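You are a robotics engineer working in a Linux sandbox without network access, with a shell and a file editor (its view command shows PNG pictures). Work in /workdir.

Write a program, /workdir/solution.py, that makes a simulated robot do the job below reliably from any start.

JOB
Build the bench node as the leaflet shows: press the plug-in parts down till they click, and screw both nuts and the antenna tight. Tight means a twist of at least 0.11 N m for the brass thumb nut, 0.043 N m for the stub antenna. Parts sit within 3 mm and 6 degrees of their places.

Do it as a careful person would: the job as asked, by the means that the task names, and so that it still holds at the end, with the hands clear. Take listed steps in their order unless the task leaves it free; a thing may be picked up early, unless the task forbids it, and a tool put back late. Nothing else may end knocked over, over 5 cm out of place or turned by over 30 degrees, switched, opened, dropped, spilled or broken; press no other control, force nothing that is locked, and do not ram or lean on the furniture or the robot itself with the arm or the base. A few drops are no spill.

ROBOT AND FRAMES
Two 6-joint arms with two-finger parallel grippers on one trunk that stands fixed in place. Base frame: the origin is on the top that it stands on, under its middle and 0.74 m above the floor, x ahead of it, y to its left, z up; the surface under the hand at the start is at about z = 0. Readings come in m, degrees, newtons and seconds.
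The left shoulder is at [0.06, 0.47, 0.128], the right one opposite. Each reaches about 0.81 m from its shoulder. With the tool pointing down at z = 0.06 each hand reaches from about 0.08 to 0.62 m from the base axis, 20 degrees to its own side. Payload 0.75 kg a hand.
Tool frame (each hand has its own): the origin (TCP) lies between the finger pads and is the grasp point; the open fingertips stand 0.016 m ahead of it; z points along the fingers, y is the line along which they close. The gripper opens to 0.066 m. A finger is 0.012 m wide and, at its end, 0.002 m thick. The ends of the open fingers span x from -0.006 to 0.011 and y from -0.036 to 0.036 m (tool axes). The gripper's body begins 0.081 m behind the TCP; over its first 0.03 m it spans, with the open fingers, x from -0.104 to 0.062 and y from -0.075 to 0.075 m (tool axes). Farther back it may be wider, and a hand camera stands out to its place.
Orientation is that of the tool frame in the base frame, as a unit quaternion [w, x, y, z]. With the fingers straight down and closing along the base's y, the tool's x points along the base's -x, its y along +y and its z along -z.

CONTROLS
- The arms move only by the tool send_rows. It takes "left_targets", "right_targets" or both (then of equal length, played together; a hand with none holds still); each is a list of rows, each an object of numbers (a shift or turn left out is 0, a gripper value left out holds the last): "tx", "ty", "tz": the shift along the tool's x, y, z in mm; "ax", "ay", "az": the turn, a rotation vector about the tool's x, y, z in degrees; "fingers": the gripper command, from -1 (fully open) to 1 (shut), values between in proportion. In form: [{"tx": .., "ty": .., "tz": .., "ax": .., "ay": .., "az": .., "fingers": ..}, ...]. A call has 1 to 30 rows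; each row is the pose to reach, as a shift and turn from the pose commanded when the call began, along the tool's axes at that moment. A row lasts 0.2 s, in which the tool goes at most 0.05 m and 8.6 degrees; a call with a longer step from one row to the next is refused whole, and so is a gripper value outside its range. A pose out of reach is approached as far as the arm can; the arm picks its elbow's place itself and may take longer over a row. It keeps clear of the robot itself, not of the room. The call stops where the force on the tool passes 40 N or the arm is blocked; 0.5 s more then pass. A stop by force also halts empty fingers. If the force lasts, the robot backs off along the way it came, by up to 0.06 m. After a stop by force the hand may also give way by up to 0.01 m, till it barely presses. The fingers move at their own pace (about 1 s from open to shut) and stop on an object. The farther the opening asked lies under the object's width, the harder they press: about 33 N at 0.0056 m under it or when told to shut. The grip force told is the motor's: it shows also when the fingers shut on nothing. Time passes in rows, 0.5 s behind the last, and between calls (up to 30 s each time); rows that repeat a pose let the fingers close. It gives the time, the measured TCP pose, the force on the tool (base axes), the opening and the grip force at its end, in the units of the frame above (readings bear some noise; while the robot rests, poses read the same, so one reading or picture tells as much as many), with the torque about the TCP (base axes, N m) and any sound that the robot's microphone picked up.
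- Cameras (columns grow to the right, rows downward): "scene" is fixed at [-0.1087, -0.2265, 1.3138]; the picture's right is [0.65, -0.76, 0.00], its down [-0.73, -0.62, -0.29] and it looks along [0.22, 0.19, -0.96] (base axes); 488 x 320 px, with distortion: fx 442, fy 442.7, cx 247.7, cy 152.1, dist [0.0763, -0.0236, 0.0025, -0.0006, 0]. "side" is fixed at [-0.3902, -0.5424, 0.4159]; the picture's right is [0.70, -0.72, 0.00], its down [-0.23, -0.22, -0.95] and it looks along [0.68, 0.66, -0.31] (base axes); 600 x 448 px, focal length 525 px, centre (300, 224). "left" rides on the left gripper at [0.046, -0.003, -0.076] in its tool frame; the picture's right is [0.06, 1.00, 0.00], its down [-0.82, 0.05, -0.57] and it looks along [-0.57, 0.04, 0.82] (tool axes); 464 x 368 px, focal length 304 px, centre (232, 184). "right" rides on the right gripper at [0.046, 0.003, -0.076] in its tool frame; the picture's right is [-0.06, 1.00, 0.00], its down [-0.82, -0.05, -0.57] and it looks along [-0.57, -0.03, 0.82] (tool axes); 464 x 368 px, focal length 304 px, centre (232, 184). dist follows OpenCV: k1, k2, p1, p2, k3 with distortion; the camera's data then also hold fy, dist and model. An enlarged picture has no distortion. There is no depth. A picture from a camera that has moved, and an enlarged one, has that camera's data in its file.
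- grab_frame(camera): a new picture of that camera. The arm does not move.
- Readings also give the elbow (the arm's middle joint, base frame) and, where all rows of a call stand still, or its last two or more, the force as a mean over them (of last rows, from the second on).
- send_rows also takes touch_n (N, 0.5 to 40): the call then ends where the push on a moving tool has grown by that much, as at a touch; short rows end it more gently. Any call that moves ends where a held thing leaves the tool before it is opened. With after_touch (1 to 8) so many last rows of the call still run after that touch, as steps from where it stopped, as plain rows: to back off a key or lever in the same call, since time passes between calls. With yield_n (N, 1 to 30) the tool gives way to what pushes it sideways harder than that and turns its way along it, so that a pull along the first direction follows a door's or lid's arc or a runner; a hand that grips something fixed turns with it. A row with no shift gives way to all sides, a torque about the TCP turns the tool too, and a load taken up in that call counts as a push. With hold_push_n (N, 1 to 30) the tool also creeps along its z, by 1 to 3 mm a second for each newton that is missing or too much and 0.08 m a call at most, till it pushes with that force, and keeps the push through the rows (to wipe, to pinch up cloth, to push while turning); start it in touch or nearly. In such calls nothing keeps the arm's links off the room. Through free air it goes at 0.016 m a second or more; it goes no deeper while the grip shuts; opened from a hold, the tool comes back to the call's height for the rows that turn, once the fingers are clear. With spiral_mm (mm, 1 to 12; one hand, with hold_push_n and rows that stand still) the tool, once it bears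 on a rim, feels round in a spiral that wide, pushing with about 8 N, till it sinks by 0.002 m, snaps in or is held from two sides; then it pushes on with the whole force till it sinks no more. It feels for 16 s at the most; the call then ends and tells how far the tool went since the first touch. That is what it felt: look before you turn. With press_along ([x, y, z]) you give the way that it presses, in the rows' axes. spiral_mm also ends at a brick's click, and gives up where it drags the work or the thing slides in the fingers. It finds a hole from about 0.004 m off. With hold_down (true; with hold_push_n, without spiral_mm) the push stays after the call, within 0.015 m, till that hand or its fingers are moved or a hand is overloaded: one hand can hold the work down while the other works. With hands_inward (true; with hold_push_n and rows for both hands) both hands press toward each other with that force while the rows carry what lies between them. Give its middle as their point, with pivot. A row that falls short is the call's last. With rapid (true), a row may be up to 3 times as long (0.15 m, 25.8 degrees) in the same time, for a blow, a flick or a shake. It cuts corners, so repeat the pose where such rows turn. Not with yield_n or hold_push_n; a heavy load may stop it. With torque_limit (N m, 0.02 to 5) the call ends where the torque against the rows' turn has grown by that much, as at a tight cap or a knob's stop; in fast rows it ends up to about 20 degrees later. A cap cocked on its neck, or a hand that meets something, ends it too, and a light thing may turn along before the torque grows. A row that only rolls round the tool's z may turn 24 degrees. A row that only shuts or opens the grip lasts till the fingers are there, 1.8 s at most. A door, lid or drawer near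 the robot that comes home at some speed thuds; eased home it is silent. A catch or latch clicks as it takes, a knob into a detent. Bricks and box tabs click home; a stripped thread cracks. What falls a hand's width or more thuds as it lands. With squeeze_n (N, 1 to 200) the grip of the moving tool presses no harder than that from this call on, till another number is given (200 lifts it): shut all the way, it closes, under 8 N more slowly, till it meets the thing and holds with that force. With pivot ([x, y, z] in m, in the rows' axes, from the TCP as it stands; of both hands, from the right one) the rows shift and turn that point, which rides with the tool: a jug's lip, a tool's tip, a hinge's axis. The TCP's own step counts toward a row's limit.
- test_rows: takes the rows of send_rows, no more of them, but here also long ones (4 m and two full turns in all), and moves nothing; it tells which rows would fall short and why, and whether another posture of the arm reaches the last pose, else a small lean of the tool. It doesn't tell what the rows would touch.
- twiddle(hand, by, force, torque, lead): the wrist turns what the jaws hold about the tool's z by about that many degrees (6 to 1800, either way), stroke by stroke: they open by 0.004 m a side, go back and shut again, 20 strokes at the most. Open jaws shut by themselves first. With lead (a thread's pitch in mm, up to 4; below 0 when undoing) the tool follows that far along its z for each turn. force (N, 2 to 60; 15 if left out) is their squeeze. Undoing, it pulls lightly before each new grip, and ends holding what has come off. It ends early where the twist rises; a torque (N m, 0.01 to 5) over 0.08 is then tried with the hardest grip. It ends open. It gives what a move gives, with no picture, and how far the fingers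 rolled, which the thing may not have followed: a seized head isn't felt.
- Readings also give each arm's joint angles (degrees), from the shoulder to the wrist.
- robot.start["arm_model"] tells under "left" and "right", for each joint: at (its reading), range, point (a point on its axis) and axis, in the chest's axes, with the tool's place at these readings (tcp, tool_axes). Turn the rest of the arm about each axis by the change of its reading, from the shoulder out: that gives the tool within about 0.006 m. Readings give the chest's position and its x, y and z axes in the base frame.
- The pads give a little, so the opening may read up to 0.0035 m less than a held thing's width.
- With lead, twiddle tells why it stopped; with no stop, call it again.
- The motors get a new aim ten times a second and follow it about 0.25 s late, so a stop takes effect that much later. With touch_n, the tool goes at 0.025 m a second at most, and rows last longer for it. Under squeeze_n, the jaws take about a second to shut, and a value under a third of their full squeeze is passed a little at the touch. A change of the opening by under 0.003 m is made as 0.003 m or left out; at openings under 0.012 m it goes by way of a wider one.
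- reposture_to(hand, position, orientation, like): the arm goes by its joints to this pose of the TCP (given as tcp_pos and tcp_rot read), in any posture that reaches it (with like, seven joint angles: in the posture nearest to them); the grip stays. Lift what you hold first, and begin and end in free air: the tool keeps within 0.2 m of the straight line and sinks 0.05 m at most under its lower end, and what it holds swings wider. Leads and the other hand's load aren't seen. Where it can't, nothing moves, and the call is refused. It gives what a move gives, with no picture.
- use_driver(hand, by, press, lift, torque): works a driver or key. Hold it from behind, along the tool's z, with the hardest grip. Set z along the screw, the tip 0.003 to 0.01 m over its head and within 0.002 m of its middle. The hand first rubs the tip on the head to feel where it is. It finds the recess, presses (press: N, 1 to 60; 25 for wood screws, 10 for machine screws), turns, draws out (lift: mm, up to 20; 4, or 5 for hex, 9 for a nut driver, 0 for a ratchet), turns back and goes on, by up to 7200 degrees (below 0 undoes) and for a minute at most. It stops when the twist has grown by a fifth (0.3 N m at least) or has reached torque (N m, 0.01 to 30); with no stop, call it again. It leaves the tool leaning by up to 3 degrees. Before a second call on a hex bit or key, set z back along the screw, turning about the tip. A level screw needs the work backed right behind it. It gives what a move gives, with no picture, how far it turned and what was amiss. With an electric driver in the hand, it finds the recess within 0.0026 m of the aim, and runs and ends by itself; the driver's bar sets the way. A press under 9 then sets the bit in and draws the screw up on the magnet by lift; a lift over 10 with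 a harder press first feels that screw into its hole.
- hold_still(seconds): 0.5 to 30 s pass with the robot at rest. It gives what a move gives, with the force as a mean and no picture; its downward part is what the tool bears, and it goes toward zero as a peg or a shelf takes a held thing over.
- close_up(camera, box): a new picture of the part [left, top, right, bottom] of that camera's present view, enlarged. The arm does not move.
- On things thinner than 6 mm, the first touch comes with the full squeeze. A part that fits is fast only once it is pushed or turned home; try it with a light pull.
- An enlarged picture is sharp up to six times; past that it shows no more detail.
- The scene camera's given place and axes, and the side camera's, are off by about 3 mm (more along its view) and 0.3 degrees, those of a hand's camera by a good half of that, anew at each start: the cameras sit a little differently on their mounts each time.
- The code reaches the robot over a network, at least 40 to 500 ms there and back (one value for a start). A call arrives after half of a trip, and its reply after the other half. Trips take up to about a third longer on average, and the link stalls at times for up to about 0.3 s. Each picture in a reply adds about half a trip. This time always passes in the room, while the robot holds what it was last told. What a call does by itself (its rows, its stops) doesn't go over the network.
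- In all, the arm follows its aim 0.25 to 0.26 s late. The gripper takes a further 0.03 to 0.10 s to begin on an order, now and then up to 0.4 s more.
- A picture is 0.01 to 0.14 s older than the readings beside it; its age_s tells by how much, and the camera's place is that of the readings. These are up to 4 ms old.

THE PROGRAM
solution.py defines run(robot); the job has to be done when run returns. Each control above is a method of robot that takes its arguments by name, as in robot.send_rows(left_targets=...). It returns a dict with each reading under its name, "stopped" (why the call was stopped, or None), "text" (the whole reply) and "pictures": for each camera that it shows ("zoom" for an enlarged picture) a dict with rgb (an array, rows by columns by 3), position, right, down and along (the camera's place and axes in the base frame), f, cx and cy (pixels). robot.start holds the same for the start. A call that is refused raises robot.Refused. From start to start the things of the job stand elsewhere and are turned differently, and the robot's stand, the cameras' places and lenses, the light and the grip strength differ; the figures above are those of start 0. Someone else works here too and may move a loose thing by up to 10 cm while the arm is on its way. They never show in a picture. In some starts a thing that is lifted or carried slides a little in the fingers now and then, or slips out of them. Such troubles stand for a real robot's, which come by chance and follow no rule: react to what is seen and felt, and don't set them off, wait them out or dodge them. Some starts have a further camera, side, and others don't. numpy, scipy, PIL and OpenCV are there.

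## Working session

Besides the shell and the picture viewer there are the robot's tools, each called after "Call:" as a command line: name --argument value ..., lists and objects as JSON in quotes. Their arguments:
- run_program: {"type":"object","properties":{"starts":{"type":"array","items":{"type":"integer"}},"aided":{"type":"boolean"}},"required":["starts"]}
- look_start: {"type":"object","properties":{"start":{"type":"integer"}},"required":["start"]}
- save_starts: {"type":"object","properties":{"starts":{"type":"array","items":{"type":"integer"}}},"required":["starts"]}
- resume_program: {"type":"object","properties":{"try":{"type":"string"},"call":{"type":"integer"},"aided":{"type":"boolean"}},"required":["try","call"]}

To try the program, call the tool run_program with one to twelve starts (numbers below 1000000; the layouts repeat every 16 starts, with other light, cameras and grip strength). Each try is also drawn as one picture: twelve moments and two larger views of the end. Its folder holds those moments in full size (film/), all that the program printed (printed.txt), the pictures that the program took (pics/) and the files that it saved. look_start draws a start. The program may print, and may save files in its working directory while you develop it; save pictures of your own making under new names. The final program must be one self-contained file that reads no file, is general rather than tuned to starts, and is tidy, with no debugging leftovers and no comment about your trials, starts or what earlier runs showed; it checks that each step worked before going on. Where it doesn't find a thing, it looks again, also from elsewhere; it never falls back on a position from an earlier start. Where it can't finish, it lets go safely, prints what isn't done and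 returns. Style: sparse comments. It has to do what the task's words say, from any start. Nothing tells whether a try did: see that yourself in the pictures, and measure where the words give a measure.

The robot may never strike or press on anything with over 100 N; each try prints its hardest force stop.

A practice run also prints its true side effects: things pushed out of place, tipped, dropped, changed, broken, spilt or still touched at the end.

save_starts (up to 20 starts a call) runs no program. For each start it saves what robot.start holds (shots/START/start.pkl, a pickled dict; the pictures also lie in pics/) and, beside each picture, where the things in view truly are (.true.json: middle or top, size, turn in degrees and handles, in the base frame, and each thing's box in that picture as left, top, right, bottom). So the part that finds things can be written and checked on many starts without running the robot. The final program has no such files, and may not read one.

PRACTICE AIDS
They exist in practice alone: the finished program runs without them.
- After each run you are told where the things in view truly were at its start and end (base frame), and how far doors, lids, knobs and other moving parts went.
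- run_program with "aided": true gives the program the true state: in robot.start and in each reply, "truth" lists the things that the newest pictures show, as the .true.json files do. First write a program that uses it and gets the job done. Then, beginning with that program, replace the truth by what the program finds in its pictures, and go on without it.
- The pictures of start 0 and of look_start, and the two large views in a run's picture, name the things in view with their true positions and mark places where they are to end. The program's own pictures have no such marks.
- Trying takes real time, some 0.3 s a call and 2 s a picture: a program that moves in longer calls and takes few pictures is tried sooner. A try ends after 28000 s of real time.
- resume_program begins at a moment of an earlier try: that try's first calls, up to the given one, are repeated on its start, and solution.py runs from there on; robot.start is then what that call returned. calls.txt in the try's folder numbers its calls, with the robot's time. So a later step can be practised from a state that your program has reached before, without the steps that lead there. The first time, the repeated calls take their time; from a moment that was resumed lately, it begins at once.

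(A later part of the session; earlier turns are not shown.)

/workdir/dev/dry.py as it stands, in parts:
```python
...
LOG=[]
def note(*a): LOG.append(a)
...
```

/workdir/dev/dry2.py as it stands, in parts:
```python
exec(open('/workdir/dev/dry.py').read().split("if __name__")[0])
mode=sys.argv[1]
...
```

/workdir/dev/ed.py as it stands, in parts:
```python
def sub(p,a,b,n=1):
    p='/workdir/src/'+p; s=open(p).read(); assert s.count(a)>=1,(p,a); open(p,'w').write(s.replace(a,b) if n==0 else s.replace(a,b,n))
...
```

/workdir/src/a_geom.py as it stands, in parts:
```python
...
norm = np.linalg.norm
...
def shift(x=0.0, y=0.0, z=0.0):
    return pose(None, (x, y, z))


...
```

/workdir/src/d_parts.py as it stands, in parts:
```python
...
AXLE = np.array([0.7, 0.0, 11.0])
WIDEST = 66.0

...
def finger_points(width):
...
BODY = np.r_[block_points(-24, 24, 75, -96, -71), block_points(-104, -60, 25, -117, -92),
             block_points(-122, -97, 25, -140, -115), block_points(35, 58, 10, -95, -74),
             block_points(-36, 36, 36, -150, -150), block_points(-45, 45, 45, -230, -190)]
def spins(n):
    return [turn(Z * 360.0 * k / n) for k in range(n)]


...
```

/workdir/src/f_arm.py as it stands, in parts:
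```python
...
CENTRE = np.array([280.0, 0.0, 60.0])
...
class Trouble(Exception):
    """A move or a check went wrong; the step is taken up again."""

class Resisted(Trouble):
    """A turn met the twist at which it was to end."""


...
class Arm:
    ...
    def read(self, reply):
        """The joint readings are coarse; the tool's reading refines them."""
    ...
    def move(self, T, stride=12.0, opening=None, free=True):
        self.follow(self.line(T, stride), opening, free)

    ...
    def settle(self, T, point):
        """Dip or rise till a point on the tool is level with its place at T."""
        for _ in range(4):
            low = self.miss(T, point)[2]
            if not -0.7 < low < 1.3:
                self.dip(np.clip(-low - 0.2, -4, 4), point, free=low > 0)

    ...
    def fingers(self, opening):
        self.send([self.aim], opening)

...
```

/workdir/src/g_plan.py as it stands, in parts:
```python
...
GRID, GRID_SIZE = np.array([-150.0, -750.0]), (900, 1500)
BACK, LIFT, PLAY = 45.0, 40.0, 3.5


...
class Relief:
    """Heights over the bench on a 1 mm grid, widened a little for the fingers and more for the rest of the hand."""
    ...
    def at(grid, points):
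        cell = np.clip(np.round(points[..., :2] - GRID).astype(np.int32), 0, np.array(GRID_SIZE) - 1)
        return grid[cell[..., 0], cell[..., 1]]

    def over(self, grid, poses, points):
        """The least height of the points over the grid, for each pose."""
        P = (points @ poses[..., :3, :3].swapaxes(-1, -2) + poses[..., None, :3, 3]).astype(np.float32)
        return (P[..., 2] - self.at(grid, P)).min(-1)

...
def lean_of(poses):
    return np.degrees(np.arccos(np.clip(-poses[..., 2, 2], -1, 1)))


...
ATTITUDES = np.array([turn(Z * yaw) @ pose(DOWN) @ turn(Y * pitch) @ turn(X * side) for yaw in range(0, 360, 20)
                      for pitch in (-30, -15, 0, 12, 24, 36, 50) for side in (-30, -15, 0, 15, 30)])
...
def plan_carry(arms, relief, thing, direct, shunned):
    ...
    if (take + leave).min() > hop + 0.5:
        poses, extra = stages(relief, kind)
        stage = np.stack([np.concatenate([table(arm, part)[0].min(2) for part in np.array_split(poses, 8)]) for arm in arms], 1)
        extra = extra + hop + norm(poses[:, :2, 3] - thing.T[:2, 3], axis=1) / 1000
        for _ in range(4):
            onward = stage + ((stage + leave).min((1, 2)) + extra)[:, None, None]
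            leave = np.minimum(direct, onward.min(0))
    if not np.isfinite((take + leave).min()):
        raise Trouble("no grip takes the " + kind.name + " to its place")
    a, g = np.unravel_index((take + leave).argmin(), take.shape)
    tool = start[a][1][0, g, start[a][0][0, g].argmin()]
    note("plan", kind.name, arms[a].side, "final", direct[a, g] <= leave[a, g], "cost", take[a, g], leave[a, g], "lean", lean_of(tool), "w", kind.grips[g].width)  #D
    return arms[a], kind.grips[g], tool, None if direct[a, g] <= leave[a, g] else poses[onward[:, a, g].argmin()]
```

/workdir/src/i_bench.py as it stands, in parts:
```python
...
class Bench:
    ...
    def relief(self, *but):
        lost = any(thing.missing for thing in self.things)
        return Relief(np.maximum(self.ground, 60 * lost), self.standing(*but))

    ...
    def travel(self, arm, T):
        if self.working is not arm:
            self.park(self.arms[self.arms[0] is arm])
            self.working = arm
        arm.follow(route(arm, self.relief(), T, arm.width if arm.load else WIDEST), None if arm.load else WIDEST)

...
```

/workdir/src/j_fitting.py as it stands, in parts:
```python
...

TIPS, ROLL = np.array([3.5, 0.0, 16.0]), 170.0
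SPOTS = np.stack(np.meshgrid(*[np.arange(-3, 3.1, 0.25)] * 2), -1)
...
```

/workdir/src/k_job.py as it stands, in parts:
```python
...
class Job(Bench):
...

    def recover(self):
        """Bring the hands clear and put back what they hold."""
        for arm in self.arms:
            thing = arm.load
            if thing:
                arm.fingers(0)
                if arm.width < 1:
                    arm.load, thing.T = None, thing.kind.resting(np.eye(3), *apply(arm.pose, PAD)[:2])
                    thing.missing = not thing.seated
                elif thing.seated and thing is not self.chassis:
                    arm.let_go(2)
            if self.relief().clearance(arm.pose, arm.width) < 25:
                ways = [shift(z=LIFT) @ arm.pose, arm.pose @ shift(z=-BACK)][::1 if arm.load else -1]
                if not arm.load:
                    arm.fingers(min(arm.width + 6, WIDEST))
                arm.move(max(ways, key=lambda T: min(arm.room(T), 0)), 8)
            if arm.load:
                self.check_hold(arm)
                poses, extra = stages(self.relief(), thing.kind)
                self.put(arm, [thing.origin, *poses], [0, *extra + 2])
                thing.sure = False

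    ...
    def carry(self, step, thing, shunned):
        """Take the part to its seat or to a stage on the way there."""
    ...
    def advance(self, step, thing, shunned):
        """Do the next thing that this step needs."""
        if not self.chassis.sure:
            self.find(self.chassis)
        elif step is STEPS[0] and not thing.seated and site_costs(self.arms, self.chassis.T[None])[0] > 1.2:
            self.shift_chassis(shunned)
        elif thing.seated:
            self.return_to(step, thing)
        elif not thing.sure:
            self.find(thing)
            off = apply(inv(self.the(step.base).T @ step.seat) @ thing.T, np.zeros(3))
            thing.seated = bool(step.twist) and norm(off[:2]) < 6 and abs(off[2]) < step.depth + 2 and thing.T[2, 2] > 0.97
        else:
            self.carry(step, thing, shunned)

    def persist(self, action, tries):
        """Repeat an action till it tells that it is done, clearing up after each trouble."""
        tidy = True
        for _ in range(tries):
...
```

```bash
cd /workdir && cat > /tmp/e.py <<'EOF'
exec(open('/workdir/dev/ed.py').read())
sub('g_plan.py','''        raise Trouble("no grip takes the " + kind.name + " to its place")
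''','''        raise NoGrip("no grip takes the " + kind.name + " to its place")
''')
sub('f_arm.py','''class Resisted(Trouble):''','''class NoGrip(Trouble):
    """The fingers can't take a thing as it lies."""


class Resisted(Trouble):''')
sub('g_plan.py','''BACK, LIFT, PLAY = 45.0, 40.0, 3.5
''','''BACK, LIFT, PLAY, NUDGE = 45.0, 40.0, 3.5, 50.0
''')
sub('j_fitting.py','TIPS, ROLL = np.array([3.5, 0.0, 16.0]), 170.0','ROLL = 170.0')
sub('d_parts.py','WIDEST = 66.0','TIPS = np.array([3.5, 0.0, 16.0])\nWIDEST = 66.0')
s=open('/workdir/src/g_plan.py').read().rstrip('\n')+'''


def plan_nudge(arms, with_it, without, thing):
    """The arm, the tool's first pose and the direction of a push with the shut fingertips toward free room."""
    hull, middle, tips = thing.hull(), thing.middle, finger_points(2)
    room = cv2.distanceTransform((without.heights < hull[:, 2].min() + 3).astype(np.uint8), cv2.DIST_L2, 5)
    best = np.inf, None
    for way, behind in itertools.product((spin[:3, 0] for spin in spins(18)), (4, 8, 14)):
        spare = Relief.at(room, middle + way * np.linspace(10, NUDGE, 5)[:, None]) - thing.kind.radius
        tools = ATTITUDES.copy()
        tools[:, :3, 3] = middle + way * (((hull - middle) @ way).min() - behind) - tools[:, :3, :3] @ TIPS
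        tools[:, 2, 3] += np.interp(0.4, (0, 1), (hull[:, 2].min() + 1, hull[:, 2].max())) - middle[2]
        stops = np.array([tools @ shift(z=-BACK), tools, shift(*way * NUDGE) @ tools])
        clear = (with_it.over(with_it.near, tools, tips) > 1) & (with_it.over(with_it.far, stops, BODY).min(0) > 5)
        clear &= without.over(without.near, np.array([shift(*way * k * NUDGE / 5) @ tools for k in range(6)]), tips[:36]).min(0) > 1
        cost = ((lean_of(tools) / 45) ** 2 + behind / 20 + norm(middle + way * NUDGE - CENTRE) / 60
                - min(spare.min(), 0) / 8 - min(spare[-1], 25) / 20)
        for arm in arms:
            costs = np.where(clear & (arm.room(stops).min(0) > 1), cost, np.inf)
            if costs.min() < best[0]:
                best = costs.min(), (arm, tools[costs.argmin()], way)
    if not best[1]:
        raise Trouble("no finger gets at the " + thing.kind.name)
    return best[1]


'''
open('/workdir/src/g_plan.py','w').write(s)
sub('k_job.py','''    def recover(self):''','''    def nudge(self, thing):
        arm, tool, way = plan_nudge(self.arms, self.relief(), self.relief(thing), thing)
        note("nudge", arm.side, way, lean_of(tool))  #D
        self.travel(arm, tool @ shift(z=-BACK))
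        arm.move(tool @ shift(z=-12), opening=0)
        arm.move(tool, 4, free=False)
        arm.settle(tool, TIPS)
        arm.move(shift(*way * NUDGE) @ tool, 4, free=False)
        thing.T = shift(*way * (NUDGE - 8)) @ thing.T
        arm.move(shift(*way * -5) @ arm.pose @ shift(z=-BACK), 8)
        arm.fingers(WIDEST)

    def recover(self):''')
sub('k_job.py','''            self.carry(step, thing, shunned)
''','''            try:
                self.carry(step, thing, shunned)
            except NoGrip:
                self.nudge(thing)
''')
EOF
python3 /tmp/e.py; cat dev/dry.py; python3 dev/reco.py runs/019_start{10,7,6} | cut -c1-330
```

```text
import sys,time
exec(open('/workdir/dev/load.py').read())
ALL={k.name:k for k in list(globals().values()) if isinstance(k,Kind)}
LOG=[]
def note(*a): LOG.append(a)
def print_(*a): __builtins__.print(*a)
class DryFit:
    def __init__(s,job,arm,step,thing,tool): s.a=job,arm,step,thing,tool
    def insert(s):
        job,arm,step,thing,tool=s.a
        job.travel(arm,shift(z=step.depth+20)@tool); arm.q=arm.joints(tool@shift(z=-BACK)); arm.load=None
        thing.T=job.the(step.base).T@step.seat; thing.seated=thing.fast=True
Fitting=DryFit
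def dry_follow(arm,path,*a,**k): arm.q=path[-1]
Arm.follow=dry_follow
class Dry(Job):
    def pick(s,arm,thing,grip,tool):
        s.travel(arm,tool@shift(z=-BACK)); arm.load,arm.hold,arm.width=thing,inv(tool)@thing.T,grip.width-1; arm.q=arm.joints(shift(z=LIFT)@tool)
    def put(s,arm,poses,extra=0.0):
        thing=arm.load
        costs,tools=grip_costs(arm,s.relief(),thing.kind,[arm.grip],poses,slack=2.0); costs=costs+np.reshape(extra,(-1,1,1))
        if not np.isfinite(costs.min()): raise Trouble('cannot put')
        tool=tools.reshape(-1,4,4)[costs.argmin()]; s.travel(arm,shift(z=LIFT)@tool); thing.T=tool@arm.hold; arm.load=None; arm.width=WIDEST; arm.q=arm.joints(tool@shift(z=-BACK))
    def check_node(s,*a): return True
    def find(s,t): t.sure=True
def make(n,seed):
    rng=np.random.default_rng(seed); job=state('runs/024_start2/state_0.pkl'); job.__class__=Dry
    things,ground=pickle.load(open(f'layouts/{n}.pkl','rb')); S=shift(*rng.normal(0,4,2)*(seed>0))
    job.things=[Thing(ALL[k],S@T) for k,T in things]; job.ground=np.maximum(FIXTURES,ground); job.chassis=job.the(CHASSIS); job.chassis.seated=True
    for t in job.things: t.sure=True
    for a in job.arms: a.offsets=rng.normal(0,1,6)*OFFSET_DOUBT[:6]*0.7*(seed>0)
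    return job,rng
if __name__=='__main__':
  for arg in sys.argv[1:]:
    n,seed=map(int,arg.split(':')); job,rng=make(n,seed); out=[]; t0=time.time()
    for step in STEPS:
        thing=next(t for t in job.things if t.kind is step.kind and not t.fast); LOG.clear(); sh=[]
        try:
            for k in range(7):
                job.advance(step,thing,sh)
                if thing.fast: break
            else: raise Trouble('loops')
            pl=[l for l in LOG if l[0]=='plan']
            out.append(f"{step.kind.name[:4]}:"+''.join(l[2][0].upper() if l[1]=='chassis' else l[2][0] for l in pl)+f"{max(l[6] for l in pl):.1f}/{pl[-1][7]:.1f}")
        except Trouble as e:
            out.append(f'{step.kind.name[:4]}:FAIL({e}) at {thing.middle.round()}')
            for a in job.arms: a.load=None
            thing.T=job.the(step.base).T@step.seat; thing.seated=thing.fast=True
    print(arg,f'{time.time()-t0:.0f}s',job.chassis.T[:2,3].round(),' '.join(out),flush=True)
019_start10 24s 267 MB compu 1.31/0.00 contr 1.35/0.37 chass 1.57/0.00 peg b 1.18/0.57 board 1.27/0.34 radio 1.42/0.61 four- 1.50/0.00 three 1.50/0.00 nut 1.67/0.00 nut 1.45/0.00 fan 1.39/0.00 coole 1.56/0.65 anten 1.28/0.68 space 1.36/0.00 space 1.51/0.89
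019_start7 26s 359 MB compu 1.21/0.00 contr 0.70/0.19 chass 1.38/0.00 peg b 1.11/0.39 board 0.81/0.15 radio 1.42/0.59 four- 1.47/0.00 three 1.50/0.00 nut 1.55/0.00 nut 1.40/0.00 fan 1.40/0.00 coole 1.53/0.00 anten 1.17/0.40 space 1.35/0.83 space 1.06/0.83
019_start6 30s 367 MB compu 1.28/0.23 contr 1.45/0.00 chass 1.41/0.03 peg b 1.15/0.64 board 1.37/0.00 radio 1.38/0.46 four- 1.31/0.68 three 1.36/0.00 nut 1.43/0.00 nut 1.47/0.00 fan 1.36/0.60 coole 1.12/0.83 anten 1.26/0.71 space 1.07/0.59 space 0.95/0.59
```

```bash
cd /workdir && python3 - <<'EOF'
p='/workdir/dev/dry.py'; s=open(p).read()
s=s.replace("    def check_node(s,*a)","""    def nudge(s,thing):
        arm,tool,way=plan_nudge(s.arms,s.relief(),s.relief(thing),thing); s.travel(arm,tool@shift(z=-BACK)); thing.T=shift(*way*44)@thing.T; LOG.append(('drag',))
    def check_node(s,*a)""")
s=s.replace("    for t in job.things: t.sure=True","    for t in job.things: t.sure=True\n    for a in job.arms: a.owed=np.zeros(6)")
open(p,'w').write(s)
EOF
(python3 dev/dry2.py move $(for l in 0 1 2 3 4 5 6 7 8 9 10 11 12 13 14 15; do echo $l:1 $l:2; done) > /tmp/r1.txt 2>&1 & python3 dev/dry2.py drop $(for l in 0 1 2 3 4 5 6 7 8 9 10 11 12 13 14 15; do echo $l:3 $l:4; done) > /tmp/r2.txt 2>&1; wait; grep -E "D|FAIL|Error" /tmp/r1.txt; echo; grep -E "D|FAIL|Error" /tmp/r2.txt) | cut -c1-260
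```

```text
3:1 10s [ 200. -165.] Rr lr lr r r r r rrr rr DDr r r
4:1 5s [227. -74.] l l r r r r r Drr llr r rr r
7:2 10s [ 215. -120.] Rr l r r r r lr thre:FAIL(loops) at [285. -35.   6.] up [ 1. -0.  0.] llr r r r
8:2 7s [231. -92.] r lr r r l r rr Drr rrr r r r

0:3 19s [201. 253.] comp:FAIL(loops) at [139. 113.  52.] up [-1.  0.  0.] rl rl ll l llll l lll rrrl ll rl rl
0:4 13s [190. 262.] comp:FAIL(loops) at [106. 129.  52.] up [-1.  0.  0.] lll l l l rl l lll rl lll lll l
5:4 9s [221. -35.] l lll r r l r rr Dll rrr rr rrr r
10:3 18s [ 402. -330.] comp:FAIL(loops) at [ 233. -240.   52.] up [-1.  0.  0.] rr rr rr lr lr rrr rrr rlr rrr rr r
10:4 10s [ 391. -320.] comp:FAIL(loops) at [ 253. -251.   52.] up [-1.  0.  0.] rr r r r lr r r rrr rr rrr r
11:3 21s [ 170. -285.] comp:FAIL(loops) at [152. -20.  52.] up [-1.  0.  0.] rr r rr r rlr rlr rlr rr rrr rrr r
12:3 26s [ 120. -265.] comp:FAIL(no grip t) at [ 217. -269.   52.] up [-1.  0.  0.] rlr r r r nut:FAIL(loops) at [258. -62.  10.] up [-1.  0.  0.] rrr rlr r rr rr ante:FAIL(loops) at [ 238. -333.    6.] up [-1.  0. -0.]
12:4 14s [215.  45.] comp:FAIL(loops) at [132. -98.  52.] up [-1.  0.  0.] r r r ll rrl rr lrr rrr ll rr l
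13:4 12s [ 290. -315.] Rr rr r r lr r rrr r rlr Drrr rrr r
14:3 25s [218. -96.] comp:FAIL(loops) at [  83. -108.   52.] up [-1.  0.  0.] rrr rlr rr l rlr llr rlr rrr lr rr r
```

```bash
cd /workdir && sed -e "s/out.append(f'{step.kind.name\[:4\]}:FAIL/print([l for l in LOG if l[0] in ('plan','drag')],[(t.kind.name,t.middle.round()) for t in job.things if not t.seated]); out.append(f'{step.kind.name[:4]}:FAIL/" dev/dry2.py > /tmp/d2.py; python3 /tmp/d2.py move 7:2 | sed 's/np.float64//g; s/np\.//g' | cut -c1-1500; python3 /tmp/d2.py drop 12:3 | sed 's/np.float64//g; s/np\.//g'| cut -c1-1500
```

```text
[('drag',), ('drag',), ('drag',), ('plan', 'three-pole plug', 'left', 'final', False_, 'cost', (1.3264453050946439), (7.373284833877888), 'lean', (30.094124098135527), 'w', 22)] [('board rest', array([247.,  50.,  11.])), ('peg block', array([ 360., -123.,    6.])), ('board rest', array([341.,  80.,  11.])), ('radio', array([163., -24.,  10.])), ('four-pole plug', array([171.,  86.,   6.])), ('three-pole plug', array([285., -35.,   6.])), ('fan', array([ 344., -321.,    9.])), ('antenna', array([ 359., -199.,   30.]))]
7:2 10s [ 215. -120.] Rr l r r r r lr thre:FAIL(loops) at [285. -35.   6.] up [ 1. -0.  0.] llr r r r
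[] [('computer board', array([ 217., -269.,   52.])), ('board rest', array([ 251., -223.,   11.])), ('controller board', array([413.,  33.,   7.])), ('peg block', array([ 357., -374.,    6.])), ('board rest', array([ 344., -125.,   11.])), ('radio', array([ 370., -239.,   10.])), ('four-pole plug', array([ 304., -410.,    6.])), ('three-pole plug', array([306., -39.,   6.])), ('nut', array([ 415., -174.,    7.])), ('nut', array([ 410., -245.,    7.])), ('fan', array([ 221., -469.,    9.])), ('cooler', array([ 271., -130.,    8.])), ('antenna', array([ 359., -452.,   30.])), ('spacer', array([  45., -121.,   10.])), ('spacer', array([ 407., -376.,   10.]))]
[('drag',), ('drag',), ('drag',), ('drag',)] [('board rest', array([ 251., -223.,   11.])), ('peg block', array([ 357., -374.,    6.])), ('board rest', array([ 344., -125.,   11.])), ('radio', array([ 370., -239.,   10.])), ('four-pole plug', array([ 304., -410.,    6.])), ('three-pole plug', array([306., -39.,   6.])), ('nut', array([258., -62.,  10.])), ('nut', array([ 410., -245.,    7.])), ('fan', array([ 221., -469.,    9.])), ('antenna', array([ 359., -452.,   30.]))]
[('drag',), ('drag',), ('drag',), ('drag',)] [('board rest', array([ 251., -223.,   11.])), ('peg block', array([ 357., -374.,    6.])), ('board rest', array([ 344., -125.,   11.])), ('antenna', array([ 238., -333.,    6.]))]
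12:3 26s [ 120. -265.] comp:FAIL(no grip t) at [ 217. -269.   52.] up [-1.  0.  0.] rlr r r r nut:FAIL(loops) at [258. -62.  10.] up [-1.  0.  0.] rrr rlr r rr rr ante:FAIL(loops) at [ 238. -333.    6.] up [-1.  0. -0.]
```

```bash
cd /workdir && ls && wc -l src/*.py && cat build.py && ls dev && ls runs | tail -20
```

```text
build.py
dev
layouts
lg.sh
mont.py
old
pics
runs
shots
solution.py
src
start0
truthtab.py
    81 src/a_geom.py
    55 src/b_kin.py
   155 src/c_shape.py
   230 src/d_parts.py
   332 src/e_vision.py
   253 src/f_arm.py
   251 src/g_plan.py
    45 src/h_sight.py
   118 src/h_zfind.py
   217 src/i_bench.py
   227 src/j_fitting.py
   208 src/k_job.py
  2172 total
import glob,sys
src=''.join(open(f).read() for f in sorted(glob.glob('/workdir/src/*.py')))
if sys.argv[1:]==['final']:
    src=''.join(l for l in src.splitlines(True) if not l.rstrip().endswith('#D')).rstrip()+'\n'
else:
    opts=dict(a.split('=') for a in sys.argv[1:] if '=' in a)
    src+=f"RESUME={opts['resume'].split(':') if 'resume' in opts else None}\nLAST={opts.get('last',12)}\nSKIP=[{opts.get('skip','')}]\nSWEEP={opts.get('sweep',0)}\nCAP={opts.get('cap',2900)}\n"
    src+=''.join(open(f'/workdir/dev/{n}.py').read()+'\n' for n in ['debug']+[a for a in sys.argv[1:] if '=' not in a])
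open('/workdir/solution.py','w').write(src)
aided.py
base0.py
bundle.py
collect.py
data.py
debug.py
dims.py
dry.py
dry2.py
e1.py
e2.py
e3.py
ed.py
fing.py
init_poses.py
keepout.pkl
kin0.py
kinid.py
load.py
main.py
mklayouts.py
nodebench.py
params.json
pm.py
poses.pkl
reco.py
rectify.py
stiff.py
x1.py
x10.py
x1a.py
x2.py
x2a.py
x3.py
x4.py
x5.py
x6.py
x7.py
x8.py
x9.py
025_start12
025_start13
025_start14
025_start3
025_start4
025_start6
025_start7
025_start8
026_start16
026_start17
026_start18
026_start19
026_start21
026_start25
026_start26
026_start27
026_start28
026_start29
026_start30
026_start31
```

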